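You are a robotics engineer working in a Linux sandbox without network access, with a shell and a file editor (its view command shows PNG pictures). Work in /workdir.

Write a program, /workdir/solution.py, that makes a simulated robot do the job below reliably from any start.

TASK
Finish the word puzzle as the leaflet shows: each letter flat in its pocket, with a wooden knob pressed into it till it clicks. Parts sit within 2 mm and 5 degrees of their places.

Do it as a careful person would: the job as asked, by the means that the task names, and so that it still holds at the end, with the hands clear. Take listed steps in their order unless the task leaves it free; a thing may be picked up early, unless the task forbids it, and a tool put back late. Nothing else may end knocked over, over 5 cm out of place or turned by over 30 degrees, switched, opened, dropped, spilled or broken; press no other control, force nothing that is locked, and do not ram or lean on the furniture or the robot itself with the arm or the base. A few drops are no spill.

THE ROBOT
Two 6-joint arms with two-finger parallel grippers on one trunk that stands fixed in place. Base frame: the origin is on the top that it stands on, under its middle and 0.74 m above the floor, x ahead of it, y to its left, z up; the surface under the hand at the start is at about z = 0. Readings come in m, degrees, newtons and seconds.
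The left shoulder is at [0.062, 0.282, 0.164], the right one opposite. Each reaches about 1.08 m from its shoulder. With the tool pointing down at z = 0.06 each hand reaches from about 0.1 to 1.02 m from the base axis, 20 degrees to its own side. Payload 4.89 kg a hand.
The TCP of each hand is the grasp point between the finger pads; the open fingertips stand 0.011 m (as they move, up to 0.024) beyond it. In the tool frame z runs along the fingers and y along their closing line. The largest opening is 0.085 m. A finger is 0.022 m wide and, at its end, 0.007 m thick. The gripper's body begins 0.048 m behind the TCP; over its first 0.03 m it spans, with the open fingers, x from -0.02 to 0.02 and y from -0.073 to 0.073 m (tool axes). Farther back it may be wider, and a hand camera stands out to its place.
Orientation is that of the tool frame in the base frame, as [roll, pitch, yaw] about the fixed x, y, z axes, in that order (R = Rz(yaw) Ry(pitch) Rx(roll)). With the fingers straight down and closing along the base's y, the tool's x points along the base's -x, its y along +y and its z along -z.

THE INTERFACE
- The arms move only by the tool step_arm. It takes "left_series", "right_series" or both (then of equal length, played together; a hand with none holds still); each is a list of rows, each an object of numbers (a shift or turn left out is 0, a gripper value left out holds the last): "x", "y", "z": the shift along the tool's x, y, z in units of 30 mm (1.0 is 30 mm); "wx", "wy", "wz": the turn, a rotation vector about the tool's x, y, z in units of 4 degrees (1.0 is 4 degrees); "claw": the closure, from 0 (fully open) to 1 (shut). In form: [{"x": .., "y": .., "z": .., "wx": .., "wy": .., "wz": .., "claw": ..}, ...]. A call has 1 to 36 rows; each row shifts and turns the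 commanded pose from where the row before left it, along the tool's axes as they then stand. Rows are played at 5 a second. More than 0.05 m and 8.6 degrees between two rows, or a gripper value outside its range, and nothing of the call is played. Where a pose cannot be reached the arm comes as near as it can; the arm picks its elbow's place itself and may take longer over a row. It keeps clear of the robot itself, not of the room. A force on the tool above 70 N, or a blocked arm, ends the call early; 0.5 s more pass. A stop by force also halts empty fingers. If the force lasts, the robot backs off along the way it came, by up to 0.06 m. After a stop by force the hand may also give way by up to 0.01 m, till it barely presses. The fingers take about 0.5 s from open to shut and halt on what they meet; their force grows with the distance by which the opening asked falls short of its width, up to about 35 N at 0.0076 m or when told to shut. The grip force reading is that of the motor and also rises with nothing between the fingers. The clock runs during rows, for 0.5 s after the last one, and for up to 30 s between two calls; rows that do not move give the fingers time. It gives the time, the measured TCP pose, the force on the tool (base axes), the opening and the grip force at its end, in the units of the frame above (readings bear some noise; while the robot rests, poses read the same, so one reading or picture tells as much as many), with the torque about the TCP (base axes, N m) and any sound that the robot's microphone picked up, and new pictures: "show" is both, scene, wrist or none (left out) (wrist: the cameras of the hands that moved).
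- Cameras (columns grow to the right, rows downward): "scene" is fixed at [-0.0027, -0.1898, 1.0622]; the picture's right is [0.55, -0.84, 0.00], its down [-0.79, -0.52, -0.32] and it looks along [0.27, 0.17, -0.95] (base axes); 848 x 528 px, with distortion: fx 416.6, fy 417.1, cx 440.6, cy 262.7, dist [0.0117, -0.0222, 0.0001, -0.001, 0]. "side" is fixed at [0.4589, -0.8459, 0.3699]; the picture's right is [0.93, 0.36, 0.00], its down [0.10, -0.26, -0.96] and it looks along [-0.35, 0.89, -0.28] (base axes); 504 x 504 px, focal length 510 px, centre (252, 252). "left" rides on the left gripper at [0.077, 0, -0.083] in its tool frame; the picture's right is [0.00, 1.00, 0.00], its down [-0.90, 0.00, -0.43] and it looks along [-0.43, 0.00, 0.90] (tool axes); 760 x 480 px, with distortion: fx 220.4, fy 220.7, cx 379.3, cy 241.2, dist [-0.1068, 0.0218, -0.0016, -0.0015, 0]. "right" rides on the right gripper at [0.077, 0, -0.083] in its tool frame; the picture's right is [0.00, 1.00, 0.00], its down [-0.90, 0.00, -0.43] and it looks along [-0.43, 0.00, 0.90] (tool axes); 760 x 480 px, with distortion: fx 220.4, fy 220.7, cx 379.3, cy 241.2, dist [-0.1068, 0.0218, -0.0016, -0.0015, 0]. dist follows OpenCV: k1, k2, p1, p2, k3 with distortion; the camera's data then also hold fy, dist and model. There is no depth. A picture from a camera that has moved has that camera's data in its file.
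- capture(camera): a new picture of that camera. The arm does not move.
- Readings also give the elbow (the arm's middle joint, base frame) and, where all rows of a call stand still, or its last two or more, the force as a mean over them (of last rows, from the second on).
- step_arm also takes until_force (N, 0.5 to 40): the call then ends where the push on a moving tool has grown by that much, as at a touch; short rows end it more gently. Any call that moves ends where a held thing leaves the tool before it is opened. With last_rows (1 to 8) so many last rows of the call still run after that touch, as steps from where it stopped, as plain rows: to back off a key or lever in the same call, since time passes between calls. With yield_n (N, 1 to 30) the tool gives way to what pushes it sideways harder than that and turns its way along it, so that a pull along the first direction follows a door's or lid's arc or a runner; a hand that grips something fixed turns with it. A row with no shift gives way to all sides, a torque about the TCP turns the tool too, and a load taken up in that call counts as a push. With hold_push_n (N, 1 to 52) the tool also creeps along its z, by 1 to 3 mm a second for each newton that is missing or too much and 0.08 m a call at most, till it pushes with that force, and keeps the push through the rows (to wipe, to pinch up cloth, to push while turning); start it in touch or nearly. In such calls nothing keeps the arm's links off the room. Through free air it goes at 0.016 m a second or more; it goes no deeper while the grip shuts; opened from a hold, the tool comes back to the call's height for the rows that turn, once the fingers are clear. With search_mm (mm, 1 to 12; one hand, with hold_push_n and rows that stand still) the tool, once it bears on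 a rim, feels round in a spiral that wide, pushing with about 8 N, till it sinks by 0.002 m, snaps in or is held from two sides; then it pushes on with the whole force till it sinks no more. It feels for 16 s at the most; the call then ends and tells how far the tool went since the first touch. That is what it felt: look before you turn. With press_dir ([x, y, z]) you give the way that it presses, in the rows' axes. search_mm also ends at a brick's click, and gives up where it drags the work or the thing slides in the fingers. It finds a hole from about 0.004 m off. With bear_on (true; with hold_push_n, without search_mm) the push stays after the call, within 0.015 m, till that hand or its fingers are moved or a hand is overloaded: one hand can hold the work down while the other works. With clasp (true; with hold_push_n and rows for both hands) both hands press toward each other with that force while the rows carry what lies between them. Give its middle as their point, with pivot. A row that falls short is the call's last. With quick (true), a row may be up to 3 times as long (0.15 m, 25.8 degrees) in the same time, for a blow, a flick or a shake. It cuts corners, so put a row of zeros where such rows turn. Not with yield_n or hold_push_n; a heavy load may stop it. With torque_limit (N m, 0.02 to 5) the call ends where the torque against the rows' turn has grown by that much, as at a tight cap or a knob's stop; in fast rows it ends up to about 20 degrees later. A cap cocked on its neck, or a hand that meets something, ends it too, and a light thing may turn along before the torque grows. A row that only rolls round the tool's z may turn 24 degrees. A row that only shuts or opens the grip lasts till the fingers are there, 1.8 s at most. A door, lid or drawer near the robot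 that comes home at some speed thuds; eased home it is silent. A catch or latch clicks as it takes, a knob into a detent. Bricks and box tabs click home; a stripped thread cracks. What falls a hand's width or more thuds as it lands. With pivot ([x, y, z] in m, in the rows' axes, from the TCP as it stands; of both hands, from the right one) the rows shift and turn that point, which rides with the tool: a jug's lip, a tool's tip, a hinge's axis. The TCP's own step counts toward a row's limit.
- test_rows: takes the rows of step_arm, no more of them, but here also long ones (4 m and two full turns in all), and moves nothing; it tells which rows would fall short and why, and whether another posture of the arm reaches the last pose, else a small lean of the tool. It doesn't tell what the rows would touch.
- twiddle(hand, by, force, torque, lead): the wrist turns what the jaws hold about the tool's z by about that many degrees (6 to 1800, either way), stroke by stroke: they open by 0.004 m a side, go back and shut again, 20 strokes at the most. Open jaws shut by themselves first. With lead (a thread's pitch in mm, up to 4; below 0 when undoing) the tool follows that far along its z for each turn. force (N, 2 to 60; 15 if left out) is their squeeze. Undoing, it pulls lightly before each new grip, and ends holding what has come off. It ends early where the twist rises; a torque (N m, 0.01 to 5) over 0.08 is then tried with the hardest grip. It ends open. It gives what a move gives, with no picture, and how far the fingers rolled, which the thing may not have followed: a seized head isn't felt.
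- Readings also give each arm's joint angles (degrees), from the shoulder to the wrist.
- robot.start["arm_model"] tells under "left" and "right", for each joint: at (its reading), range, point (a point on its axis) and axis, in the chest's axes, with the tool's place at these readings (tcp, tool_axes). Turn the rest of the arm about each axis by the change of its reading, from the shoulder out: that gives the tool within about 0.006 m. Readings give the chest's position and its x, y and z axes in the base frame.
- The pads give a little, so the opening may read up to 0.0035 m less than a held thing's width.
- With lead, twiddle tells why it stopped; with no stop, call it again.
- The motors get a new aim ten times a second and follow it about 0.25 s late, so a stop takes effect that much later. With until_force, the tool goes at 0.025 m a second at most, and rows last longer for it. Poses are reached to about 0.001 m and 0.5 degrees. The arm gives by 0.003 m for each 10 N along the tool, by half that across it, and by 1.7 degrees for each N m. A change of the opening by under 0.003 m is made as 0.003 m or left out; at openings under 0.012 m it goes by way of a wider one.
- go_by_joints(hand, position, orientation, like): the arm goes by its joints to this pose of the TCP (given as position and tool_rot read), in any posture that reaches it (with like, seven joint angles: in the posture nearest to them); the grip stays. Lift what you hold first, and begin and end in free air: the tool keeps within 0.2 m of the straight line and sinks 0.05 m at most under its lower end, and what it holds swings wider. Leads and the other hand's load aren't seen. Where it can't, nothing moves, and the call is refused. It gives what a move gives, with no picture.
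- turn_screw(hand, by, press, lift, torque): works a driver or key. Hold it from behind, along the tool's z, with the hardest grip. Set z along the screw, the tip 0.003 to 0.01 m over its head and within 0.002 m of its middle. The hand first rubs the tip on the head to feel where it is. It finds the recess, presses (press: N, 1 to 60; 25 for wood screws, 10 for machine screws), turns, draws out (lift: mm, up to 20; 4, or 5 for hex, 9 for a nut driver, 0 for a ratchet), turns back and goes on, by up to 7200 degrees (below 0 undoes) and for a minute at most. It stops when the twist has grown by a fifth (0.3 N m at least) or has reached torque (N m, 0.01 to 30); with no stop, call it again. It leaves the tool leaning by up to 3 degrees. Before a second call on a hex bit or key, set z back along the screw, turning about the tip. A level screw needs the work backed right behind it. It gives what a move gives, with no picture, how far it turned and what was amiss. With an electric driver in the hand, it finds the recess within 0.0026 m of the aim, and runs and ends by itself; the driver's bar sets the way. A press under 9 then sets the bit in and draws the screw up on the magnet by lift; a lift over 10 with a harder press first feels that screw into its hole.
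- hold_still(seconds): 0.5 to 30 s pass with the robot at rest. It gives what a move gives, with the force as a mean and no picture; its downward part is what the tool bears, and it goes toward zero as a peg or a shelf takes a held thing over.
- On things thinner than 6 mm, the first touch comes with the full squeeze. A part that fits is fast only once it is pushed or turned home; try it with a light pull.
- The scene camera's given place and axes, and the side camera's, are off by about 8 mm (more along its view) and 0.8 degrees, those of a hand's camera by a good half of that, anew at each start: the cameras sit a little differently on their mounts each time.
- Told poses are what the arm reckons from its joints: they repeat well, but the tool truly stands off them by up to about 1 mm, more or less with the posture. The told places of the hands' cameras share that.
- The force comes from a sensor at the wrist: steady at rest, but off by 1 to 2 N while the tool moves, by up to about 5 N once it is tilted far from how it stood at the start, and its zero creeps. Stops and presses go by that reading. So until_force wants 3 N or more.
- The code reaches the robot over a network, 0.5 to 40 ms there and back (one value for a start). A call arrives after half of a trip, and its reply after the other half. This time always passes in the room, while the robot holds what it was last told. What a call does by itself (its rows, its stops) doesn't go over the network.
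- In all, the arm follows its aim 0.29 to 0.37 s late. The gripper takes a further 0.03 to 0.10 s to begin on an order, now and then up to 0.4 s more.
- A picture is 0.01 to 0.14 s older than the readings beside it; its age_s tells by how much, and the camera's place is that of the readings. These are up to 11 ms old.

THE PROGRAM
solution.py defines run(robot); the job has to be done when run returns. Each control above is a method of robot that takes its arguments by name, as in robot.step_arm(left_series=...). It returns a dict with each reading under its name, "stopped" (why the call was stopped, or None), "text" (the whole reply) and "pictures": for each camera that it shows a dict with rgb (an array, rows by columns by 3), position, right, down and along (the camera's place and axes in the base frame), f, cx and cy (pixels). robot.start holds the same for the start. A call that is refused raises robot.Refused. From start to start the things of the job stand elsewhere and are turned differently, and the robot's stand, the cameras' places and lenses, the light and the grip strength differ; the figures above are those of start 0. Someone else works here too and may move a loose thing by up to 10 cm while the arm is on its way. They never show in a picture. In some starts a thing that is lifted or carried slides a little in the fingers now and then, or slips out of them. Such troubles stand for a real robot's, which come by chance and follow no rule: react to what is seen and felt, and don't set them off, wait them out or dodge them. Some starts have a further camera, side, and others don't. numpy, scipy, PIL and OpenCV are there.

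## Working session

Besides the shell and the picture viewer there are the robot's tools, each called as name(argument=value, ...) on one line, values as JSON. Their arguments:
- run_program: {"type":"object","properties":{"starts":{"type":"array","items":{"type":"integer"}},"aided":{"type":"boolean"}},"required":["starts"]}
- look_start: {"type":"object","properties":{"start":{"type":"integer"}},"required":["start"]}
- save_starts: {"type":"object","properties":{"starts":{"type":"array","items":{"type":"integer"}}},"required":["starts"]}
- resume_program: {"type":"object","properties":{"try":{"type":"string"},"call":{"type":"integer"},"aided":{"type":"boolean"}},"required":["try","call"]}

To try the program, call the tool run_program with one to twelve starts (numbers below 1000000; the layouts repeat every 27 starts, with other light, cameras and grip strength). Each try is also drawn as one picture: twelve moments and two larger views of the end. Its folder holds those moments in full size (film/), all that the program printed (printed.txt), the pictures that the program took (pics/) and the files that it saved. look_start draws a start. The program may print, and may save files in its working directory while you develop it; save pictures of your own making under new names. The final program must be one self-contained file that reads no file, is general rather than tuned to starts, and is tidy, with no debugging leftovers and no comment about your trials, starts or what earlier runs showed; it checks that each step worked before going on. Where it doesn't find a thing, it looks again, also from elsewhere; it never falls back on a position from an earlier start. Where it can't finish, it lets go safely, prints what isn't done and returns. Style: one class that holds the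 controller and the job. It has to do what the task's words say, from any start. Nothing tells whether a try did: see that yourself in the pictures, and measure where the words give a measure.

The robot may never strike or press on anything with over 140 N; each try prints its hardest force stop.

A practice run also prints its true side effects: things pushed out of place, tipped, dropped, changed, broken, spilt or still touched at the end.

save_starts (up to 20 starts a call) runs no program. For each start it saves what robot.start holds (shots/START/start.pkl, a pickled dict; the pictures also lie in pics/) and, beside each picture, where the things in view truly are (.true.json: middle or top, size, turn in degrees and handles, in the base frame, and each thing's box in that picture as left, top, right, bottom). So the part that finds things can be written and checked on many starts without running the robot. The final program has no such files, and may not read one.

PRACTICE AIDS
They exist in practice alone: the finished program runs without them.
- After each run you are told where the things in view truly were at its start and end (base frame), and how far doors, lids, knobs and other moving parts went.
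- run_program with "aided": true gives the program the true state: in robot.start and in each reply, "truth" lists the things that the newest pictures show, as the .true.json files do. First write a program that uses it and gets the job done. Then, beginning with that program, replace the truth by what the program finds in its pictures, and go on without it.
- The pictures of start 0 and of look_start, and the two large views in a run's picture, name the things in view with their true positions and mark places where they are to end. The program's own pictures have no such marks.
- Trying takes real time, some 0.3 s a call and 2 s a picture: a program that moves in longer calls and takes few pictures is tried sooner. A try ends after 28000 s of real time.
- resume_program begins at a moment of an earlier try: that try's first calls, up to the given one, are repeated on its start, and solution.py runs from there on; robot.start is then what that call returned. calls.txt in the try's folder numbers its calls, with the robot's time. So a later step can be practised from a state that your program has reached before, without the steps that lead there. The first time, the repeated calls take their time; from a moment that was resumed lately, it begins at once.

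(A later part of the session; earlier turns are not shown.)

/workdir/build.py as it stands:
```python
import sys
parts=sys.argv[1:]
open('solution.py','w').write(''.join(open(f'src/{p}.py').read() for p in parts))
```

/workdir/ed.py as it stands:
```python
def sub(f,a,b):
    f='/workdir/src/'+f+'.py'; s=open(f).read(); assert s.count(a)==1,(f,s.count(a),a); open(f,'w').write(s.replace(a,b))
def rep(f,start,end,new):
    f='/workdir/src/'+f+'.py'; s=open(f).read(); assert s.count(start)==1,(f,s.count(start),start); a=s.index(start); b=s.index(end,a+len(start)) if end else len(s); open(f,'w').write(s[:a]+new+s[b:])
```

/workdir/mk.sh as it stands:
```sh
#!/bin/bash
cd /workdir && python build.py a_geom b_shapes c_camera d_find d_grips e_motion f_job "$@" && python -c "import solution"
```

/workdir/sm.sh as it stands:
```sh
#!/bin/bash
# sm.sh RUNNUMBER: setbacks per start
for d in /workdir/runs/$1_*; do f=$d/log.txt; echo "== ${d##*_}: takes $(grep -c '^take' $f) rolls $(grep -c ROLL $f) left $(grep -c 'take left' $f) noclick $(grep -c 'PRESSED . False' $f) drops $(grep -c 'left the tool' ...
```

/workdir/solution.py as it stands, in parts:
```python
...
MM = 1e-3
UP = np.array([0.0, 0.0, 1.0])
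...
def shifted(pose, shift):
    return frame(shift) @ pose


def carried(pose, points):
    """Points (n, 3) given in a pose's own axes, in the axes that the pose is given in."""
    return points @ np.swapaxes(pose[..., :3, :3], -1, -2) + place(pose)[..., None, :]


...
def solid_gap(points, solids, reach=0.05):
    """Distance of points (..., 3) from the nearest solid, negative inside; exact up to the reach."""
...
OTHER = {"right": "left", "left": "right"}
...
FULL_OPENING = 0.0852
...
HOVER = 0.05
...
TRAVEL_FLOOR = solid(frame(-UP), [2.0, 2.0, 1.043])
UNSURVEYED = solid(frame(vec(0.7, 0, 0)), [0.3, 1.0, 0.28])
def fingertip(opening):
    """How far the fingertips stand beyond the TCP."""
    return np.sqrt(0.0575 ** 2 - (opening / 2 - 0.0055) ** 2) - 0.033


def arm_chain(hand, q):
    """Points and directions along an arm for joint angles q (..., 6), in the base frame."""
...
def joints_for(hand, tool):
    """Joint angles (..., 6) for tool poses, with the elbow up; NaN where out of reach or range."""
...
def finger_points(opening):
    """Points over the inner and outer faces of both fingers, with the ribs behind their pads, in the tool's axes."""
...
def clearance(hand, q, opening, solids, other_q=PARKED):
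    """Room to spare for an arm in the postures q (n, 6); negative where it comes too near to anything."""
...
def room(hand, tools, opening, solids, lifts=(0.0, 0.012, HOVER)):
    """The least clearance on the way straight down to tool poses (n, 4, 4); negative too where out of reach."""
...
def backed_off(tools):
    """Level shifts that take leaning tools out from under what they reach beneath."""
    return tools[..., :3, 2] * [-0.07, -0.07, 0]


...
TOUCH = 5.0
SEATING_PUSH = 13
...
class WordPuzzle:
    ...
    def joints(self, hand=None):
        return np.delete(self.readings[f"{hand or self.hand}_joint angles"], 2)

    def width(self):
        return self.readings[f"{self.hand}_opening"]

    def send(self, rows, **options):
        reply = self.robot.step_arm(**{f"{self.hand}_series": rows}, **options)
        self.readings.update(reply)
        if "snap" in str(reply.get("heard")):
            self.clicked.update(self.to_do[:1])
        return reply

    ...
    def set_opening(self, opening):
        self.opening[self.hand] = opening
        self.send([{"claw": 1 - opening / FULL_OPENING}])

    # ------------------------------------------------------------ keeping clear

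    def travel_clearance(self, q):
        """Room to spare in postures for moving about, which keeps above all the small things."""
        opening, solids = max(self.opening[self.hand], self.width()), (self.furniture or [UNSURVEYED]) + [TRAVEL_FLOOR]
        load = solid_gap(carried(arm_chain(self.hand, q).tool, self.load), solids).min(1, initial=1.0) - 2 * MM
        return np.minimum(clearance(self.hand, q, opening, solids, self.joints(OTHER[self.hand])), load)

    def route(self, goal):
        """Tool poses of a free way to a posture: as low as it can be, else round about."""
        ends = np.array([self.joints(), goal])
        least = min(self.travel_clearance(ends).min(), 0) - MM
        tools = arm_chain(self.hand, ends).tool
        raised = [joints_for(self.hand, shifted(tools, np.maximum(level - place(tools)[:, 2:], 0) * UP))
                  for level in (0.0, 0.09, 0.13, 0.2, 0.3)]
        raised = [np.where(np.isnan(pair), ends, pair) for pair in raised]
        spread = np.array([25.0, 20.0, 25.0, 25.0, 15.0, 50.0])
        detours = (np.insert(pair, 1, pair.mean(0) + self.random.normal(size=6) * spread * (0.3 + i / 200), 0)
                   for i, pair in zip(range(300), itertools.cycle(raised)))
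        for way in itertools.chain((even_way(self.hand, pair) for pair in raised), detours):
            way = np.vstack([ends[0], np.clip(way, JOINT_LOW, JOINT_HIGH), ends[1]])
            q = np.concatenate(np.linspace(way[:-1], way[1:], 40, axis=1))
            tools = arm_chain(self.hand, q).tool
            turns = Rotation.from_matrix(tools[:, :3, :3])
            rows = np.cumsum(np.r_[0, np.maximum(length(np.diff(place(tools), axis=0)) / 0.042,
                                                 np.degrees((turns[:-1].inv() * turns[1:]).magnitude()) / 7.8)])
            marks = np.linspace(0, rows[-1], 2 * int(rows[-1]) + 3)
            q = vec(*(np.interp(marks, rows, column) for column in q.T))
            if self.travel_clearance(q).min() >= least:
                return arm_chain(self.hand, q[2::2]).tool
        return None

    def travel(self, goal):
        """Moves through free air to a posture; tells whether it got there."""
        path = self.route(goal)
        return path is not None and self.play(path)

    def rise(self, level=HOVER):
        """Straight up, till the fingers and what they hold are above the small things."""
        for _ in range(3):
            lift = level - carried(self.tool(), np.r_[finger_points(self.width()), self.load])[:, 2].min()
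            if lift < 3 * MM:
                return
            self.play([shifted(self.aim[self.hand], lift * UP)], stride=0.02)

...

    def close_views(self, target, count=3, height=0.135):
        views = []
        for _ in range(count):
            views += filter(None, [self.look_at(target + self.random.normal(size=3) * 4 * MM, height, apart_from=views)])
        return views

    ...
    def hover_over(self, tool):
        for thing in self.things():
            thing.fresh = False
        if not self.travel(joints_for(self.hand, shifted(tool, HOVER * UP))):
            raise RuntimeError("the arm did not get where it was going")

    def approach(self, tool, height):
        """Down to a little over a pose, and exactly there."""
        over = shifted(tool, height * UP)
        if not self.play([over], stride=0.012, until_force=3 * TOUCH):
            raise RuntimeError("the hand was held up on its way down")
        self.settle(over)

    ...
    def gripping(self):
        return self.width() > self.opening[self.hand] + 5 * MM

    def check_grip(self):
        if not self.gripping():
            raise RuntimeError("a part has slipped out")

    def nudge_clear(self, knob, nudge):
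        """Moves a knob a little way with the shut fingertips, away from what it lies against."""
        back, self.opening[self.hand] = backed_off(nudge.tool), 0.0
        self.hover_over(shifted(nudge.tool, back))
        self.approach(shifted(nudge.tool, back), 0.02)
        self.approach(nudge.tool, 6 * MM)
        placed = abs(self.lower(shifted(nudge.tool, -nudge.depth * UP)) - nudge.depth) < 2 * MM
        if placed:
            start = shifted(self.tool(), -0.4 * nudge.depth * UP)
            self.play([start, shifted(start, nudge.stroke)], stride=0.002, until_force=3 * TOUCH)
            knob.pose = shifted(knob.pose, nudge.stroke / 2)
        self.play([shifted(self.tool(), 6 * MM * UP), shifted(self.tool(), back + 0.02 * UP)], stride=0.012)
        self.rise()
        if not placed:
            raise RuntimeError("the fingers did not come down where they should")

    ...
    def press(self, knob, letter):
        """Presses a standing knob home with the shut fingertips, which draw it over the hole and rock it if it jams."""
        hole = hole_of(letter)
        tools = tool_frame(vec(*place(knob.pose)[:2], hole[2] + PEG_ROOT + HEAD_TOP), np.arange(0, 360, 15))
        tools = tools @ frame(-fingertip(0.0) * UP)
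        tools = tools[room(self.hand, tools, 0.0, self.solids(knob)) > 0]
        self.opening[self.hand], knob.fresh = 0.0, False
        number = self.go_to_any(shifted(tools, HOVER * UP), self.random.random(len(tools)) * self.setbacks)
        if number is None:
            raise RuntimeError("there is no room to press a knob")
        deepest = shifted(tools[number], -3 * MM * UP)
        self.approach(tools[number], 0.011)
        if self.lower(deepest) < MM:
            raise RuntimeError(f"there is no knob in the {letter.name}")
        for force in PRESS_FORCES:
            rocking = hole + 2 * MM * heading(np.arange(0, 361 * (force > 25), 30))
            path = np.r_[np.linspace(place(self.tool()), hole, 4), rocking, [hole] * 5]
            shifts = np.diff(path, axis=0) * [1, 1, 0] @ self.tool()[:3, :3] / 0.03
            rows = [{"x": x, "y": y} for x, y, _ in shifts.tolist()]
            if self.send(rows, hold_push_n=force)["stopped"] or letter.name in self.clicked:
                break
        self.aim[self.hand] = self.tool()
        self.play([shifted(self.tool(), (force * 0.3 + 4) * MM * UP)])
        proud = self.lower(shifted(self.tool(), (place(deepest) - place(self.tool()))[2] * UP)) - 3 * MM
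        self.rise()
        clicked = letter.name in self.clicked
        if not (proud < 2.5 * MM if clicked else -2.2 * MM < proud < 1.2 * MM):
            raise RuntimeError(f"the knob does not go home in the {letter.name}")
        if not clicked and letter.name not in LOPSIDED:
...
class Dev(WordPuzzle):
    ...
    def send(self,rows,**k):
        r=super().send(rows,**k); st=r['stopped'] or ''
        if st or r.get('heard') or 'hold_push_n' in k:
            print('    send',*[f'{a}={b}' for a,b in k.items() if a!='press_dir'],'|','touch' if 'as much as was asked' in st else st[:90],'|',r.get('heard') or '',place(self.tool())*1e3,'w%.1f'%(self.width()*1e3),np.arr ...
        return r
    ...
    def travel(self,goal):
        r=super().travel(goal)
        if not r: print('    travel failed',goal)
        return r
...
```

```bash
cd /workdir && python - <<'EOF'
from ed import *
sub('e_motion','''        self.send([{"claw": 1 - opening / FULL_OPENING}])
''','''        self.send([{"claw": 1 - opening / FULL_OPENING}])

    def narrow_on_the_way(self, opening):
        """Sets the opening for the next move. The fingers reach farther as they shut, so the hand first makes room."""
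        self.rise(HOVER + fingertip(opening) - fingertip(self.width()))
        self.opening[self.hand] = opening
''')
rep('e_motion','''        opening, solids = max(self.opening[self.hand], self.width())''','''
    def route''','''        opening, solids = self.opening[self.hand], (self.furniture or [UNSURVEYED]) + [TRAVEL_FLOOR]
        ends = carried(arm_chain(self.hand, q).tool, np.r_[finger_points(opening), self.load])
        arm = clearance(self.hand, q, max(opening, self.width()), solids, self.joints(OTHER[self.hand]))
        return np.minimum(arm, solid_gap(ends, solids).min(1) - 2 * MM)
''')
sub('e_motion','count=3, height=0.135','count=3, height=0.138')
sub('f_job','''        if not self.travel(joints_for(self.hand, shifted(tool, HOVER * UP))):
            raise''','''        if not self.travel(joints_for(self.hand, shifted(tool, HOVER * UP))):
            self.check_grip()
            raise''')
sub('f_job','''until_force=3 * TOUCH):
            raise RuntimeError("the hand was held up''','''until_force=3 * TOUCH):
            self.check_grip()
            raise RuntimeError("the hand was held up''')
sub('f_job','''        if not self.gripping():
            raise''','''        if self.held and not self.gripping():
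            raise''')
sub('f_job','''        self.opening[self.hand] = opening
        self.hover_over(tool)
''','''        self.narrow_on_the_way(opening)
        self.hover_over(tool)
''')
sub('f_job','''        back, self.opening[self.hand] = backed_off(nudge.tool), 0.0
''','''        back = backed_off(nudge.tool)
        self.narrow_on_the_way(0.0)
''')
sub('f_job','''        self.opening[self.hand], knob.fresh = 0.0, False
''','''        knob.fresh = False
        self.narrow_on_the_way(0.0)
''')
sub('f_job','''["stopped"] or letter.name in self.clicked:
''','''["stopped"] or (letter.name in self.clicked and force > SEATING_PUSH):
''')
EOF
./mk.sh dev_log && grep -n -A8 "def travel_clearance" solution.py && awk 'length>125' src/[a-f]_*.py; grep -n "self.opening\[self.hand\] =" solution.py
```

```text
1167:    def travel_clearance(self, q):
1168-        """Room to spare in postures for moving about, which keeps above all the small things."""
1169-        opening, solids = self.opening[self.hand], (self.furniture or [UNSURVEYED]) + [TRAVEL_FLOOR]
1170-        ends = carried(arm_chain(self.hand, q).tool, np.r_[finger_points(opening), self.load])
1171-        arm = clearance(self.hand, q, max(opening, self.width()), solids, self.joints(OTHER[self.hand]))
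1172-        return np.minimum(arm, solid_gap(ends, solids).min(1) - 2 * MM)
1173-
1174-    def route(self, goal):
1175-        """Tool poses of a free way to a posture: as low as it can be, else round about."""
1157:        self.opening[self.hand] = opening
1163:        self.opening[self.hand] = opening
1272:        self.opening[self.hand] = FULL_OPENING
1468:        self.opening[self.hand] = opening
1506:        back, self.opening[self.hand] = backed_off(nudge.tool), 0.0Traceback (most recent call last):
  File "<stdin>", line 16, in <module>
  File "/workdir/ed.py", line 2, in sub
    f='/workdir/src/'+f+'.py'; s=open(f).read(); assert s.count(a)==1,(f,s.count(a),a); open(f,'w').write(s.replace(a,b))
                                                        ^^^^^^^^^^^^^
AssertionError: ('/workdir/src/e_motion.py', 0, 'count=3, height=0.135')
```

run_program(starts=[170,171,172,173,174,175,176,177,178,179,180,181])

```text
start 170: the program ran to its end; ended at 688 s after 439 calls; force stops 0; side effects: none; picture: runs/041_start170/film.png
truly, at the start (base frame, m): red letter middle [0.308, -0.064, 0.006], turned -98.0 degrees; yellow letter middle [0.427, 0.408, 0.006], turned -86.0 degrees; green letter middle [0.215, 0.396, 0.006], turned 162.0 degrees; blue letter middle [0.415, 0.031, 0.006], turned 168.0 degrees; wooden knob middle [0.158, 0.057, 0.006], turned -136.0 degrees; wooden knob middle [0.157, 0.298, 0.006], turned 10.0 degrees; wooden knob middle [0.171, 0.219, 0.006], turned 129.0 degrees; wooden knob middle [0.387, 0.205, 0.006], turned -164.0 degrees; white supply box middle [0.35, 0.66, 0.028], turned -87.0 degrees; leaflet middle [0.627, 0.079, 0.133], turned -97.0 degrees; knob block middle [0.413, 0.181, 0.009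], turned -102.0 degrees; puzzle board middle [0.265, 0.16, 0.006], turned -90.0 degrees; brown supply box middle [0.62, 0.68, 0.05], turned -85.0 degrees
truly, at the end (base frame, m): red letter middle [0.265, 0.259, 0.011], turned -89.0 degrees; yellow letter middle [0.266, 0.196, 0.011], turned -90.0 degrees; green letter middle [0.265, 0.129, 0.011], turned -90.0 degrees; blue letter middle [0.265, 0.065, 0.011], turned -90.0 degrees; wooden knob middle [0.259, 0.273, 0.024], turned 165.0 degrees; wooden knob middle [0.279, 0.13, 0.024], turned 15.0 degrees; wooden knob middle [0.258, 0.21, 0.024], turned 60.0 degrees; wooden knob middle [0.265, 0.066, 0.024], turned 15.0 degrees; puzzle board middle [0.265, 0.161, 0.006], turned -90.0 degrees; knob block middle [0.413, 0.181, 0.009], turned -102.0 degrees; leaflet middle [0.627, 0.079, 0.133], turned -97.0 degrees
done PLAY t 688.3 pics 95 cpu 55

start 171: the program ran to its end; ended at 626 s after 417 calls; force stops 0; side effects: none; picture: runs/041_start171/film.png
truly, at the start (base frame, m): red letter middle [0.091, -0.169, 0.006], turned -148.0 degrees; yellow letter middle [0.164, 0.305, 0.006], turned -176.0 degrees; green letter middle [0.385, 0.241, 0.006], turned 102.0 degrees; blue letter middle [0.426, -0.157, 0.006], turned -46.0 degrees; wooden knob middle [0.167, 0.101, 0.018], turned 101.0 degrees; wooden knob middle [0.317, -0.248, 0.006], turned -81.0 degrees; wooden knob middle [0.326, -0.184, 0.006], turned 78.0 degrees; wooden knob middle [0.344, -0.27, 0.006], turned -78.0 degrees; brown supply box middle [0.57, 0.58, 0.05], turned -85.0 degrees; leaflet middle [0.555, 0.128, 0.133], turned -89.0 degrees; white supply box middle [0.56, -0.47, 0.05], turned -92.0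 degrees; knob block middle [0.335, 0.06, 0.009], turned -90.0 degrees; brown supply box middle [0.31, -0.44, 0.028], turned -94.0 degrees
truly, at the end (base frame, m): red letter middle [0.214, 0.16, 0.011], turned -90.0 degrees; yellow letter middle [0.215, 0.096, 0.011], turned -89.0 degrees; green letter middle [0.214, 0.029, 0.011], turned -89.0 degrees; blue letter middle [0.215, -0.034, 0.011], turned -90.0 degrees; wooden knob middle [0.208, 0.175, 0.024], turned -180.0 degrees; wooden knob middle [0.215, -0.034, 0.024], turned -165.0 degrees; wooden knob middle [0.206, 0.11, 0.024], turned 30.0 degrees; wooden knob middle [0.229, 0.03, 0.024], turned 0.0 degrees; knob block middle [0.335, 0.06, 0.009], turned -90.0 degrees; puzzle board middle [0.215, 0.061, 0.006], turned -90.0 degrees; leaflet middle [0.555, 0.128, 0.133], turned -89.0 degrees
done PLAY t 626.0 pics 94 cpu 47

start 172: the program ran to its end; ended at 699 s after 450 calls; force stops 0; side effects: none; picture: runs/041_start172/film.png
truly, at the start (base frame, m): red letter middle [0.118, 0.076, 0.006], turned -67.0 degrees; yellow letter middle [0.287, 0.556, 0.006], turned -98.0 degrees; green letter middle [0.479, 0.334, 0.006], turned 79.0 degrees; blue letter middle [0.44, 0.001, 0.006], turned 174.0 degrees; wooden knob middle [0.316, 0.035, 0.006], turned -129.0 degrees; wooden knob middle [0.424, 0.17, 0.006], turned 77.0 degrees; wooden knob middle [0.172, 0.412, 0.006], turned 144.0 degrees; wooden knob middle [0.385, 0.446, 0.006], turned 171.0 degrees; white supply box middle [0.35, 0.71, 0.028], turned -87.0 degrees; knob block middle [0.385, 0.21, 0.009], turned -90.0 degrees; leaflet middle [0.662, 0.285, 0.133], turned -89.0 degrees; puzzle board middle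 [0.265, 0.21, 0.006], turned -90.0 degrees; brown supply box middle [0.62, 0.73, 0.05], turned -85.0 degrees; brown supply box middle [0.36, -0.29, 0.028], turned -94.0 degrees
truly, at the end (base frame, m): red letter middle [0.264, 0.308, 0.011], turned -89.0 degrees; yellow letter middle [0.265, 0.245, 0.011], turned -90.0 degrees; green letter middle [0.266, 0.178, 0.011], turned -90.0 degrees; blue letter middle [0.265, 0.114, 0.011], turned -90.0 degrees; wooden knob middle [0.28, 0.178, 0.024], turned 135.0 degrees; wooden knob middle [0.258, 0.323, 0.024], turned -59.0 degrees; wooden knob middle [0.144, 0.388, 0.007], turned -115.0 degrees; wooden knob middle [0.257, 0.259, 0.024], turned 120.0 degrees; puzzle board middle [0.265, 0.21, 0.006], turned -90.0 degrees; knob block middle [0.385, 0.21, 0.009], turned -90.0 degrees; white supply box middle [0.35, 0.71, 0.028], turned -87.0 degrees; leaflet middle [0.662, 0.285, 0.133], turned -89.0 degrees
done PLA t 698.8 pics 126 cpu 66

start 173: the program ran to its end; ended at 1209 s after 787 calls; force stops 0; side effects: none; picture: runs/041_start173/film.png
truly, at the start (base frame, m): red letter middle [0.098, 0.017, 0.006], turned 162.0 degrees; yellow letter middle [0.091, 0.29, 0.006], turned -153.0 degrees; green letter middle [0.078, 0.177, 0.006], turned -80.0 degrees; blue letter middle [0.218, -0.138, 0.006], turned 26.0 degrees; wooden knob middle [0.29, 0.033, 0.006], turned -145.0 degrees; wooden knob middle [0.118, 0.283, 0.017], turned 35.0 degrees; wooden knob middle [0.305, 0.23, 0.006], turned 127.0 degrees; wooden knob middle [0.098, 0.211, 0.006], turned -90.0 degrees; leaflet middle [0.561, 0.087, 0.133], turned -100.0 degrees; knob block middle [0.335, 0.11, 0.009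], turned -90.0 degrees; white supply box middle [0.3, 0.61, 0.028], turned -87.0 degrees; brown supply box middle [0.57, 0.63, 0.05], turned -85.0 degrees; puzzle board middle [0.215, 0.11, 0.006], turned -90.0 degrees
truly, at the end (base frame, m): red letter middle [0.214, 0.209, 0.011], turned -90.0 degrees; yellow letter middle [0.216, 0.146, 0.011], turned -90.0 degrees; green letter middle [0.216, 0.078, 0.011], turned -90.0 degrees; blue letter middle [0.217, 0.015, 0.011], turned -89.0 degrees; wooden knob middle [0.23, 0.078, 0.024], turned 28.0 degrees; wooden knob middle [0.208, 0.16, 0.024], turned -11.0 degrees; wooden knob middle [0.208, 0.224, 0.024], turned 1.0 degrees; wooden knob middle [0.217, 0.015, 0.024], turned 105.0 degrees; puzzle board middle [0.215, 0.111, 0.006], turned -89.0 degrees; knob block middle [0.335, 0.11, 0.009], turned -90.0 degrees; leaflet middle [0.561, 0.087, 0.133], turned -100.0 degrees
done PLAY t 1208.6 pics 146 cpu 105

start 174: the program ran to its end; ended at 749 s after 480 calls; force stops 0; side effects: none; picture: runs/041_start174/film.png
truly, at the start (base frame, m): red letter middle [0.155, -0.169, 0.006], turned -6.0 degrees; yellow letter middle [0.323, 0.278, 0.006], turned 123.0 degrees; green letter middle [0.095, 0.295, 0.006], turned 30.0 degrees; blue letter middle [0.278, -0.252, 0.006], turned 49.0 degrees; wooden knob middle [0.106, 0.045, 0.006], turned 161.0 degrees; wooden knob middle [0.3, -0.002, 0.006], turned 142.0 degrees; wooden knob middle [0.304, 0.11, 0.006], turned -179.0 degrees; wooden knob middle [0.378, 0.099, 0.006], turned 163.0 degrees; leaflet middle [0.549, 0.083, 0.133], turned -92.0 degrees; brown supply box middle [0.57, 0.58, 0.05], turned -85.0 degrees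; white supply box middle [0.3, 0.56, 0.028], turned -87.0 degrees; knob block middle [0.335, 0.06, 0.009], turned -90.0 degrees; puzzle board middle [0.215, 0.06, 0.006], turned -90.0 degrees
truly, at the end (base frame, m): red letter middle [0.215, 0.158, 0.011], turned -91.0 degrees; yellow letter middle [0.214, 0.096, 0.011], turned -90.0 degrees; green letter middle [0.214, 0.028, 0.011], turned -91.0 degrees; blue letter middle [0.214, -0.036, 0.011], turned -90.0 degrees; wooden knob middle [0.206, 0.11, 0.024], turned 15.0 degrees; wooden knob middle [0.228, 0.028, 0.024], turned -105.0 degrees; wooden knob middle [0.209, 0.173, 0.025], turned -105.0 degrees; wooden knob middle [0.215, -0.036, 0.024], turned 90.0 degrees; puzzle board middle [0.215, 0.06, 0.006], turned -90.0 degrees; knob block middle [0.335, 0.06, 0.009], turned -90.0 degrees; leaflet middle [0.549, 0.083, 0.133], turned -92.0 degrees
done PLAY t 748.8 pics 111 cpu 60

start 175: the program ran to its end; ended at 587 s after 394 calls; force stops 0; side effects: none; picture: runs/041_start175/film.png
truly, at the start (base frame, m): red letter middle [0.421, 0.003, 0.006], turned -97.0 degrees; yellow letter middle [0.081, 0.294, 0.006], turned -51.0 degrees; green letter middle [0.426, 0.121, 0.006], turned -20.0 degrees; blue letter middle [0.309, -0.058, 0.006], turned 93.0 degrees; wooden knob middle [0.193, 0.03, 0.018], turned 84.0 degrees; wooden knob middle [0.263, -0.119, 0.006], turned -96.0 degrees; wooden knob middle [0.378, 0.294, 0.007], turned 106.0 degrees; wooden knob middle [0.148, 0.0, 0.006], turned 88.0 degrees; brown supply box middle [0.57, 0.68, 0.05], turned -85.0 degrees; leaflet middle [0.595, 0.218, 0.133], turned -86.0 degrees; knob block middle [0.335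, 0.16, 0.009], turned -90.0 degrees; puzzle board middle [0.215, 0.16, 0.006], turned -90.0 degrees; white supply box middle [0.3, 0.66, 0.028], turned -87.0 degrees; white supply box middle [0.56, -0.37, 0.05], turned -92.0 degrees; brown supply box middle [0.31, -0.34, 0.028], turned -94.0 degrees
truly, at the end (base frame, m): red letter middle [0.215, 0.259, 0.011], turned -89.0 degrees; yellow letter middle [0.215, 0.195, 0.011], turned -90.0 degrees; green letter middle [0.215, 0.129, 0.011], turned -90.0 degrees; blue letter middle [0.215, 0.065, 0.011], turned -90.0 degrees; wooden knob middle [0.207, 0.209, 0.024], turned -120.0 degrees; wooden knob middle [0.216, 0.065, 0.024], turned 15.0 degrees; wooden knob middle [0.229, 0.129, 0.024], turned 132.0 degrees; wooden knob middle [0.209, 0.274, 0.024], turned -60.0 degrees; puzzle board middle [0.215, 0.16, 0.006], turned -90.0 degrees; knob block middle [0.335, 0.16, 0.009], turned -90.0 degrees; leaflet middle [0.595, 0.218, 0.133], turned -86.0 degrees
done PLAY t 586.9 pics 86 cpu 41

start 176: the program ran to its end; ended at 617 s after 394 calls; force stops 0; side effects: none; picture: runs/041_start176/film.png
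truly, at the start (base frame, m): red letter middle [0.101, -0.054, 0.006], turned -8.0 degrees; yellow letter middle [0.192, 0.383, 0.006], turned -90.0 degrees; green letter middle [0.321, 0.34, 0.006], turned -167.0 degrees; blue letter middle [0.012, 0.132, 0.006], turned 17.0 degrees; wooden knob middle [0.367, -0.065, 0.006], turned 21.0 degrees; wooden knob middle [0.159, 0.228, 0.018], turned 29.0 degrees; wooden knob middle [0.3, -0.108, 0.006], turned -26.0 degrees; wooden knob middle [0.339, 0.149, 0.006], turned -152.0 degrees; brown supply box middle [0.52, 0.68, 0.05], turned -85.0 degrees; leaflet middle [0.525, 0.211, 0.133], turned -94.0 degrees; white supply box middle [0.51, -0.37, 0.05], turned -92.0 degrees
truly, at the end (base frame, m): red letter middle [0.164, 0.259, 0.011], turned -90.0 degrees; yellow letter middle [0.165, 0.195, 0.011], turned -89.0 degrees; green letter middle [0.165, 0.128, 0.011], turned -90.0 degrees; blue letter middle [0.166, 0.064, 0.011], turned -90.0 degrees; wooden knob middle [0.166, 0.065, 0.025], turned -14.0 degrees; wooden knob middle [0.158, 0.273, 0.025], turned -136.0 degrees; wooden knob middle [0.179, 0.128, 0.024], turned 15.0 degrees; wooden knob middle [0.157, 0.209, 0.024], turned -29.0 degrees; puzzle board middle [0.165, 0.16, 0.006], turned -90.0 degrees; knob block middle [0.285, 0.16, 0.009], turned -90.0 degrees; leaflet middle [0.525, 0.211, 0.133], turned -94.0 degrees
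done PLAY t 617.1 pics 86 cpu 48

start 177: the program ran to its end; ended at 553 s after 362 calls; force stops 0; side effects: none; picture: runs/041_start177/film.png
truly, at the start (base frame, m): red letter middle [0.278, -0.152, 0.006], turned -68.0 degrees; yellow letter middle [0.483, 0.163, 0.006], turned -95.0 degrees; green letter middle [0.262, 0.349, 0.006], turned 24.0 degrees; blue letter middle [0.148, -0.116, 0.006], turned 34.0 degrees; wooden knob middle [0.463, 0.052, 0.006], turned -3.0 degrees; wooden knob middle [0.145, 0.264, 0.006], turned 73.0 degrees; wooden knob middle [0.196, 0.066, 0.01], turned -111.0 degrees; wooden knob middle [0.45, 0.313, 0.006], turned 169.0 degrees; brown supply box middle [0.62, 0.63, 0.05], turned -85.0 degrees; leaflet middle [0.645, 0.117, 0.133], turned -91.0 degrees; white supply box middle [0.35, 0.61, 0.028], turned -87.0 degrees; knob block middle [0.385, 0.11, 0.009], turned -90.0 degrees; puzzle board middle [0.265, 0.11, 0.006], turned -90.0 degrees
truly, at the end (base frame, m): red letter middle [0.266, 0.209, 0.011], turned -90.0 degrees; yellow letter middle [0.265, 0.146, 0.011], turned -90.0 degrees; green letter middle [0.265, 0.079, 0.011], turned -90.0 degrees; blue letter middle [0.265, 0.015, 0.011], turned -90.0 degrees; wooden knob middle [0.265, 0.015, 0.024], turned -135.0 degrees; wooden knob middle [0.257, 0.16, 0.024], turned 162.0 degrees; wooden knob middle [0.26, 0.224, 0.024], turned 0.0 degrees; wooden knob middle [0.279, 0.079, 0.024], turned 120.0 degrees; puzzle board middle [0.265, 0.111, 0.006], turned -90.0 degrees; knob block middle [0.385, 0.11, 0.009], turned -90.0 degrees; leaflet middle [0.645, 0.117, 0.133], turned -91.0 degrees
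done PLAY t 553.4 pics 81 cpu 42

start 178: the program ran to its end; ended at 672 s after 423 calls; force stops 0; side effects: none; picture: runs/041_start178/film.png
truly, at the start (base frame, m): red letter middle [0.082, 0.095, 0.006], turned -93.0 degrees; yellow letter middle [0.264, 0.405, 0.006], turned -69.0 degrees; green letter middle [0.43, 0.439, 0.006], turned -178.0 degrees; blue letter middle [0.193, -0.13, 0.006], turned 62.0 degrees; wooden knob middle [0.403, 0.502, 0.006], turned 173.0 degrees; wooden knob middle [0.47, 0.285, 0.006], turned 52.0 degrees; wooden knob middle [0.176, 0.241, 0.006], turned 171.0 degrees; wooden knob middle [0.297, 0.031, 0.006], turned 154.0 degrees; leaflet middle [0.62, 0.163, 0.133], turned -89.0 degrees; knob block middle [0.385, 0.21, 0.009], turned -90.0 degrees; white supply box middle [0.35, 0.71, 0.028], turned -87.0 degrees; puzzle board middle [0.265, 0.21, 0.006], turned -90.0 degrees; brown supply box middle [0.62, 0.73, 0.05], turned -85.0 degrees; brown supply box middle [0.36, -0.29, 0.028], turned -94.0 degrees
truly, at the end (base frame, m): red letter middle [0.264, 0.309, 0.011], turned -90.0 degrees; yellow letter middle [0.265, 0.246, 0.011], turned -89.0 degrees; green letter middle [0.266, 0.179, 0.011], turned -90.0 degrees; blue letter middle [0.265, 0.115, 0.011], turned -90.0 degrees; wooden knob middle [0.28, 0.18, 0.024], turned 90.0 degrees; wooden knob middle [0.265, 0.115, 0.024], turned -135.0 degrees; wooden knob middle [0.258, 0.324, 0.024], turned -90.0 degrees; wooden knob middle [0.257, 0.26, 0.024], turned -15.0 degrees; puzzle board middle [0.265, 0.211, 0.006], turned -90.0 degrees; knob block middle [0.385, 0.21, 0.009], turned -90.0 degrees; leaflet middle [0.62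, 0.163, 0.133], turned -89.0 degrees
done PLAY t 672.0 pics 93 cpu 53

start 179: the program ran to its end; ended at 733 s after 499 calls; force stops 0; side effects: none; picture: runs/041_start179/film.png
truly, at the start (base frame, m): red letter middle [0.18, -0.14, 0.006], turned 111.0 degrees; yellow letter middle [0.475, 0.264, 0.006], turned -147.0 degrees; green letter middle [0.262, 0.4, 0.006], turned 179.0 degrees; blue letter middle [0.385, -0.179, 0.006], turned 119.0 degrees; wooden knob middle [0.361, -0.042, 0.006], turned 135.0 degrees; wooden knob middle [0.303, 0.075, 0.018], turned -155.0 degrees; wooden knob middle [0.38, 0.4, 0.007], turned -29.0 degrees; wooden knob middle [0.303, -0.044, 0.007], turned -125.0 degrees; white supply box middle [0.35, 0.61, 0.028], turned -87.0 degrees; brown supply box middle [0.62, 0.63, 0.05], turned -85.0 degrees; leaflet middle [0.627, -0.009, 0.133], turned -95.0 degrees; knob block middle [0.385, 0.11, 0.009], turned -90.0 degrees; puzzle board middle [0.265, 0.11, 0.006], turned -90.0 degrees
truly, at the end (base frame, m): red letter middle [0.266, 0.208, 0.011], turned -89.0 degrees; yellow letter middle [0.266, 0.146, 0.011], turned -90.0 degrees; green letter middle [0.265, 0.079, 0.011], turned -89.0 degrees; blue letter middle [0.265, 0.015, 0.011], turned -90.0 degrees; wooden knob middle [0.26, 0.223, 0.024], turned -30.0 degrees; wooden knob middle [0.258, 0.16, 0.024], turned -15.0 degrees; wooden knob middle [0.265, 0.015, 0.024], turned -16.0 degrees; wooden knob middle [0.279, 0.079, 0.024], turned -1.0 degrees; puzzle board middle [0.265, 0.111, 0.006], turned -90.0 degrees; knob block middle [0.385, 0.11, 0.009], turned -90.0 degrees; leaflet middle [0.627, -0.009, 0.133], turned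 -95.0 degrees
done PLAY t 733.2 pics 112 cpu 59

start 180: the program ran to its end; ended at 633 s after 412 calls; force stops 0; side effects: none; picture: runs/041_start180/film.png
truly, at the start (base frame, m): red letter middle [0.35, -0.035, 0.006], turned 6.0 degrees; yellow letter middle [0.184, 0.388, 0.006], turned 90.0 degrees; green letter middle [0.489, 0.337, 0.006], turned -91.0 degrees; blue letter middle [0.476, 0.022, 0.006], turned -112.0 degrees; wooden knob middle [0.39, 0.304, 0.006], turned 168.0 degrees; wooden knob middle [0.289, 0.082, 0.013], turned 119.0 degrees; wooden knob middle [0.422, 0.158, 0.006], turned 52.0 degrees; wooden knob middle [0.212, -0.089, 0.006], turned -51.0 degrees; white supply box middle [0.35, 0.66, 0.028], turned -87.0 degrees; brown supply box middle [0.62, 0.68, 0.05], turned -85.0 degrees; knob block middle [0.385, 0.16, 0.009], turned -90.0 degrees; puzzle board middle [0.265, 0.16, 0.006], turned -90.0 degrees; leaflet middle [0.665, 0.116, 0.133], turned -90.0 degrees
truly, at the end (base frame, m): red letter middle [0.265, 0.259, 0.011], turned -90.0 degrees; yellow letter middle [0.265, 0.196, 0.011], turned -90.0 degrees; green letter middle [0.264, 0.128, 0.011], turned -90.0 degrees; blue letter middle [0.264, 0.065, 0.011], turned -90.0 degrees; wooden knob middle [0.257, 0.21, 0.024], turned 178.0 degrees; wooden knob middle [0.278, 0.128, 0.024], turned -15.0 degrees; wooden knob middle [0.259, 0.274, 0.024], turned 89.0 degrees; wooden knob middle [0.264, 0.065, 0.024], turned 46.0 degrees; puzzle board middle [0.265, 0.161, 0.006], turned -90.0 degrees; knob block middle [0.385, 0.16, 0.009], turned -90.0 degrees
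done PLAY t 632.8 pics 88 cpu 47

start 181: the program ran to its end; ended at 2609 s after 1785 calls; force stops 0; side effects: none; picture: runs/041_start181/film.png
truly, at the start (base frame, m): red letter middle [0.322, -0.123, 0.006], turned -91.0 degrees; yellow letter middle [0.302, 0.384, 0.006], turned 136.0 degrees; green letter middle [0.438, 0.303, 0.006], turned 7.0 degrees; blue letter middle [0.103, -0.008, 0.006], turned 26.0 degrees; wooden knob middle [0.486, -0.01, 0.006], turned -27.0 degrees; wooden knob middle [0.279, -0.015, 0.018], turned 153.0 degrees; wooden knob middle [0.378, 0.235, 0.007], turned -34.0 degrees; wooden knob middle [0.396, -0.166, 0.006], turned 13.0 degrees; brown supply box middle [0.62, 0.63, 0.05], turned -85.0 degrees; leaflet middle [0.627, 0.18, 0.133], turned -95.0 degrees; knob block middle [0.385, 0.11, 0.009], turned -90.0 degrees; white supply box middle [0.35, 0.61, 0.028], turned -87.0 degrees; puzzle board middle [0.265, 0.11, 0.006], turned -90.0 degrees; white supply box middle [0.61, -0.42, 0.05], turned -92.0 degrees
truly, at the end (base frame, m): red letter middle [0.264, 0.209, 0.011], turned -89.0 degrees; yellow letter middle [0.265, 0.146, 0.011], turned -90.0 degrees; green letter middle [0.266, 0.079, 0.011], turned -90.0 degrees; blue letter middle [0.441, -0.083, 0.016], turned -175.0 degrees; wooden knob middle [0.473, -0.058, 0.007], turned -171.0 degrees; wooden knob middle [0.257, 0.16, 0.024], turned -59.0 degrees; wooden knob middle [0.28, 0.079, 0.024], turned 29.0 degrees; wooden knob middle [0.258, 0.223, 0.024], turned -29.0 degrees; knob block middle [0.385, 0.11, 0.009], turned -90.0 degrees; brown supply box middle [0.36, -0.39, 0.028], turned -94.0 degrees; puzzle board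 middle [0.266, 0.111, 0.006], turned -90.0 degrees; leaflet middle [0.627, 0.18, 0.133], turned -95.0 degrees; white supply box middle [0.61, -0.42, 0.05], turned -92.0 degrees
done PLA t 2608.8 pics 699 cpu 235
```

```bash
cd /workdir; ./sm.sh 041; awk '/PRESSED A/{f=1} f' runs/041_start172/log.txt | grep -v "touch |" | cut -c1-180 | head -70
```

```text
== start170: takes 12 rolls 0 left 0 noclick 0 drops 1 scans 1 tf 0 pecks 9 lay 4
      1  L: the hand was held up on its way down.
== start171: takes 12 rolls 0 left 0 noclick 0 drops 1 scans 1 tf 1 pecks 8 lay 4
      1  L: the arm did not get where it was going.
== start172: takes 9 rolls 0 left 0 noclick 0 drops 0 scans 1 tf 0 pecks 6 lay 4
      2  L: the grip is not the one planned.
     17  Y: no grip can be had on a part.
== start173: takes 20 rolls 0 left 0 noclick 0 drops 3 scans 1 tf 2 pecks 36 lay 8
      1  P: the arm did not get where it was going.
      1  A: the grip is not the one planned.
      1  A: the arm did not get where it was going.
      1  Y: there is no knob in the Y.
      1  Y: the peg does not find the hole of the Y.
== start174: takes 14 rolls 0 left 0 noclick 0 drops 3 scans 1 tf 1 pecks 8 lay 4
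      1  A: the arm did not get where it was going.
      1  A: a part has slipped out.
      1  Y: a part has slipped out.
== start175: takes 10 rolls 0 left 0 noclick 0 drops 0 scans 1 tf 0 pecks 8 lay 4
== start176: takes 10 rolls 0 left 0 noclick 0 drops 0 scans 1 tf 0 pecks 8 lay 4
== start177: takes 8 rolls 1 left 0 noclick 0 drops 0 scans 1 tf 0 pecks 8 lay 4
== start178: takes 11 rolls 0 left 0 noclick 0 drops 0 scans 1 tf 0 pecks 8 lay 4
== start179: takes 15 rolls 0 left 0 noclick 0 drops 2 scans 1 tf 2 pecks 10 lay 4
      1  P: the arm did not get where it was going.
      1  L: a part is not where it was.
      1  A: the arm did not get where it was going.
== start180: takes 9 rolls 2 left 0 noclick 0 drops 0 scans 1 tf 0 pecks 10 lay 4
== start181: takes 12 rolls 4 left 0 noclick 0 drops 2 scans 56 tf 0 pecks 30 lay 3
      1  P: the hand was held up on its way down.
      1  P: the grip is not the one planned.
      1  Y: the peg does not find the hole of the Y.
      1  Y: a part is not where it was.
PRESSED A True 496.6
inspect [436.8  -4.7   5.5] v67-69 t502.3
    A(264.2,176.9,5.0 y-89.8 d-0.0 r0.0) seated 
    Y(438.4,-0.1,-0.0 y174.4 d0.0 r-0.0)  
take right Y(438.4,-0.1,-0.0 y174.4 d0.0 r-0.0) az84 lean0 w15.5 open27.5 cost0.4 v70
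 <come 0.93>    lower short 0.1 take
    holds w15.5 [ 0.  -0.1 -0.3 -0.1 -0.1 -0.2]
 <look 0.95> <look 0.96>    in hand v71 w15.5 [ 0.6 -1.2 -0.  -0.4  0.   0.3] Y(262.8,112.5,54.3 y-89.4 d-0.2 r-0.5) 
    board [0.1 0.  0. ] az-180 lean-0 [248.3 113.5  34.6]
    lower short 3.6 lay_in
inspect [270.  113.3  12. ] v72-74 t537.2
    Y(264.1,112.9,5.0 y-89.6 d-0.0 r0.0) seated 
inspect [165.5 416.6   7.3] v75-77 t549.9
    Y(264.1,112.9,5.0 y-89.6 d-0.0 r0.0) seated 
    knob(135.9,391.2,8.3 y-31.3 d7.4)  
Setback at the Y: no grip can be had on a part.
inspect [142.7 387.1   7.2] v78-80 t559.9
    Y(264.1,112.9,5.0 y-89.6 d-0.0 r0.0) seated 
    knob(135.7,391.1,8.3 y-32.0 d6.8)  
Setback at the Y: no grip can be had on a part.
inspect [142.4 386.9   7.3] v81-83 t569.7
    Y(264.1,112.9,5.0 y-89.6 d-0.0 r0.0) seated 
    knob(135.9,391.3,8.2 y-32.0 d7.0)  
Setback at the Y: no grip can be had on a part.
inspect [142.6 387.1   7.2] v84-86 t579.4
    Y(264.1,112.9,5.0 y-89.6 d-0.0 r0.0) seated 
    knob(135.8,391.3,8.2 y-31.6 d6.8)  
Setback at the Y: no grip can be had on a part.
inspect [142.6 387.1   7.3] v87-89 t590.7
    Y(264.1,112.9,5.0 y-89.6 d-0.0 r0.0) seated 
    knob(135.8,391.3,7.9 y-32.2 d6.5)  
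Setback at the Y: no grip can be had on a part.
inspect [142.5 387.1   7. ] v90-92 t599.5
    Y(264.1,112.9,5.0 y-89.6 d-0.0 r0.0) seated 
    knob(136.0,391.4,8.0 y-33.0 d6.9)  
Setback at the Y: no grip can be had on a part.
inspect [142.7 387.1   7. ] v93-95 t605.5
    Y(264.1,112.9,5.0 y-89.6 d-0.0 r0.0) seated 
    knob(135.7,391.5,7.9 y-32.3 d6.8)  
Setback at the Y: no grip can be had on a part.
inspect [142.4 387.2   7. ] v96-98 t614.5
    Y(264.1,112.9,5.0 y-89.6 d-0.0 r0.0) seated 
    knob(135.9,391.2,8.1 y-32.1 d6.9)  
Setback at the Y: no grip can be had on a part.
inspect [142.7 387.    7.1] v99-101 t624.8
    Y(264.1,112.9,5.0 y-89.6 d-0.0 r0.0) seated 
    knob(135.7,391.1,7.9 y-31.6 d7.3)  
Setback at the Y: no grip can be had on a part.
inspect [142.5 387.    6.9] v102-104 t634.4
    Y(264.1,112.9,5.0 y-89.6 d-0.0 r0.0) seated 
    knob(135.8,391.0,8.1 y-31.4 d7.5)  
Setback at the Y: no grip can be had on a part.
inspect [142.6 386.9   7. ] v105-107 t644.1
    Y(264.1,112.9,5.0 y-89.6 d-0.0 r0.0) seated 
    knob(135.8,391.4,8.0 y-31.9 d7.4)  
Setback at the Y: no grip can be had on a part.
inspect [142.5 387.2   7. ] v108-110 t653.8
    Y(264.1,112.9,5.0 y-89.6 d-0.0 r0.0) seated 
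    knob(135.7,391.2,8.2 y-31.6 d7.2)  
Setback at the Y: no grip can be had on a part.
inspect [142.5 387.1   7.2] v111-113 t663.3
    Y(264.1,112.9,5.0 y-89.6 d-0.0 r0.0) seated 
    knob(135.8,391.0,8.0 y-30.8 d7.8)  
Setback at the Y: no grip can be had on a part.
inspect [142.6 386.9   7. ] v114-116 t669.1
    Y(264.1,112.9,5.0 y-89.6 d-0.0 r0.0) seated 
    knob(135.8,391.5,7.9 y-32.3 d6.8)  
Setback at the Y: no grip can be had on a part.
inspect [142.5 387.3   6.9] v117-119 t678.6
    Y(264.1,112.9,5.0 y-89.6 d-0.0 r0.0) seated 
```

```bash
cd /workdir && awk '/PRESSED A/{f=1} f' runs/041_start181/log.txt | grep -v "touch |" | cut -c1-170 | head -60
```

```text
PRESSED A True 486.5
inspect [100.9  -3.6   5.5] v67-69 t493.1
    A(266.2,77.2,5.0 y-90.4 d-0.0 r0.0) seated 
    Y(103.3,-8.5,-0.0 y26.2 d0.0 r-0.0)  
take right Y(103.3,-8.5,-0.0 y26.2 d0.0 r-0.0) az116 lean30 w15.5 open27.5 cost3.4 v70
 <come 0.99>    lower short -0.8 take
    holds w15.6 [-0.  -0.   0.7  0.1 -0.3  0. ]
 <look 0.85> <look 1.00>    in hand v71 w15.6 [ 0.5  1.4 -2.4 -2.3  0.6  0. ] Y(266.8,12.6,51.4 y-90.0 d0.7 r-2.3) 
    board [-0.1  0.1  0. ] az0 lean32 [242.1  13.6  37.5]
    lower short 2.0 lay_in
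inspect [271.4  12.7  10.7] v72-74 t534.9
    Y(266.1,12.9,5.0 y-90.4 d-0.0 r0.0) seated 
inspect [486.9  -4.6   7. ] v75-77 t541.9
    Y(266.1,12.9,5.0 y-90.4 d-0.0 r0.0) seated 
    knob(487.3,-1.1,8.1 y-93.6 d6.7)  
take right knob(487.3,-1.1,8.1 y-93.6 d6.7) az-94 lean0 w15.0 open27.0 cost1.1 v78
 <come 1.00>    lower short -0.3 take
    holds w14.4 [-0.2  0.   0.4  0.1 -0.2  0.4]
    lower short 3.5 set_down
inspect [439.4 -59.5   6.7] v79-81 t571.7
    knob(439.9,-52.0,7.9 y-89.9 d7.0)  
take right knob(439.9,-52.0,7.9 y-89.9 d7.0) az-90 lean52 w15.0 open27.0 cost3.1 v82
 <come 1.00>    lower short -0.5 take
    holds w14.4 [ 1.2  0.   0.6 -0.1 -0.2  0.2]
 <look 0.80> <look 0.94>    in hand v83 w14.4 [ 0.1 -1.6 -0.4  0.   3.7  1. ] knob(266.4,11.8,88.3 y-167.5 d86.0) 
    board [-0.4  0.1 -0.1] az29 lean-28 [277.7  22.3  55. ]
    lower short 5.4 stand_in
    lower short 4.8 stand_in
    lower short 4.9 stand_in
    lower short 4.8 stand_in
    lower short 5.0 stand_in
    lower short 4.7 stand_in
    lower short 4.8 stand_in
    lower short 7.5 stand_in
    lower short 7.8 stand_in
    lower short 5.1 stand_in
    lower short 4.6 stand_in
    lower short 4.6 stand_in
    lower short 4.5 stand_in
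    lower short 4.6 stand_in
    lower short 4.7 stand_in
    lower short 4.4 stand_in
    lower short 4.2 stand_in
    lower short 4.3 stand_in
    lower short 4.2 stand_in
    lower short 4.6 stand_in
    lower short 4.7 stand_in
    lower short 4.4 stand_in
Setback at the Y: the peg does not find the hole of the Y.
    lower short 0.5 recover
inspect [271.3  12.8  10.5] v84-86 t751.4
scan 8 P(267.1,221.0,5.0 y-90.4 d-0.0 r0.0) L(266.1,157.6,5.0 y-91.2 d-0.0 r0.0) A(266.2,77.2,5.0 y-90.4 d-0.0 r0.0) block(385.9,109.1,-0.0 y-90.0 d-0.0 r-0.0) Y(435.0,-7
inspect [439.2 -59.2   6.6] v95-97 t787.4
    knob(441.5,-54.3,7.8 y-90.5 d7.4)  
scan 8 P(267.1,221.0,5.0 y-90.4 d-0.0 r0.0) L(266.1,157.6,5.0 y-91.2 d-0.0 r0.0) A(266.2,77.2,5.0 y-90.4 d-0.0 r0.0) block(385.9,109.1,-0.0 y-90.0 d-0.0 r-0.0) Y(434.6,-7
ROLL right knob(441.5,-54.3,7.8 y-90.5 d7.4) [-32.   0.  -0.] az180 lean0 v106
    lower short 2.0 nudge_clear
inspect [425.4 -62.2   6.7] v106-108 t841.9
    knob(425.9,-55.8,7.4 y-84.0 d7.5)  
scan 8 P(267.1,221.0,5.0 y-90.4 d-0.0 r0.0) L(266.1,157.6,5.0 y-91.2 d-0.0 r0.0) A(266.2,77.2,5.0 y-90.4 d-0.0 r0.0) block(385.9,109.1,-0.0 y-90.0 d-0.0 r-0.0) Y(436.2,-9
```

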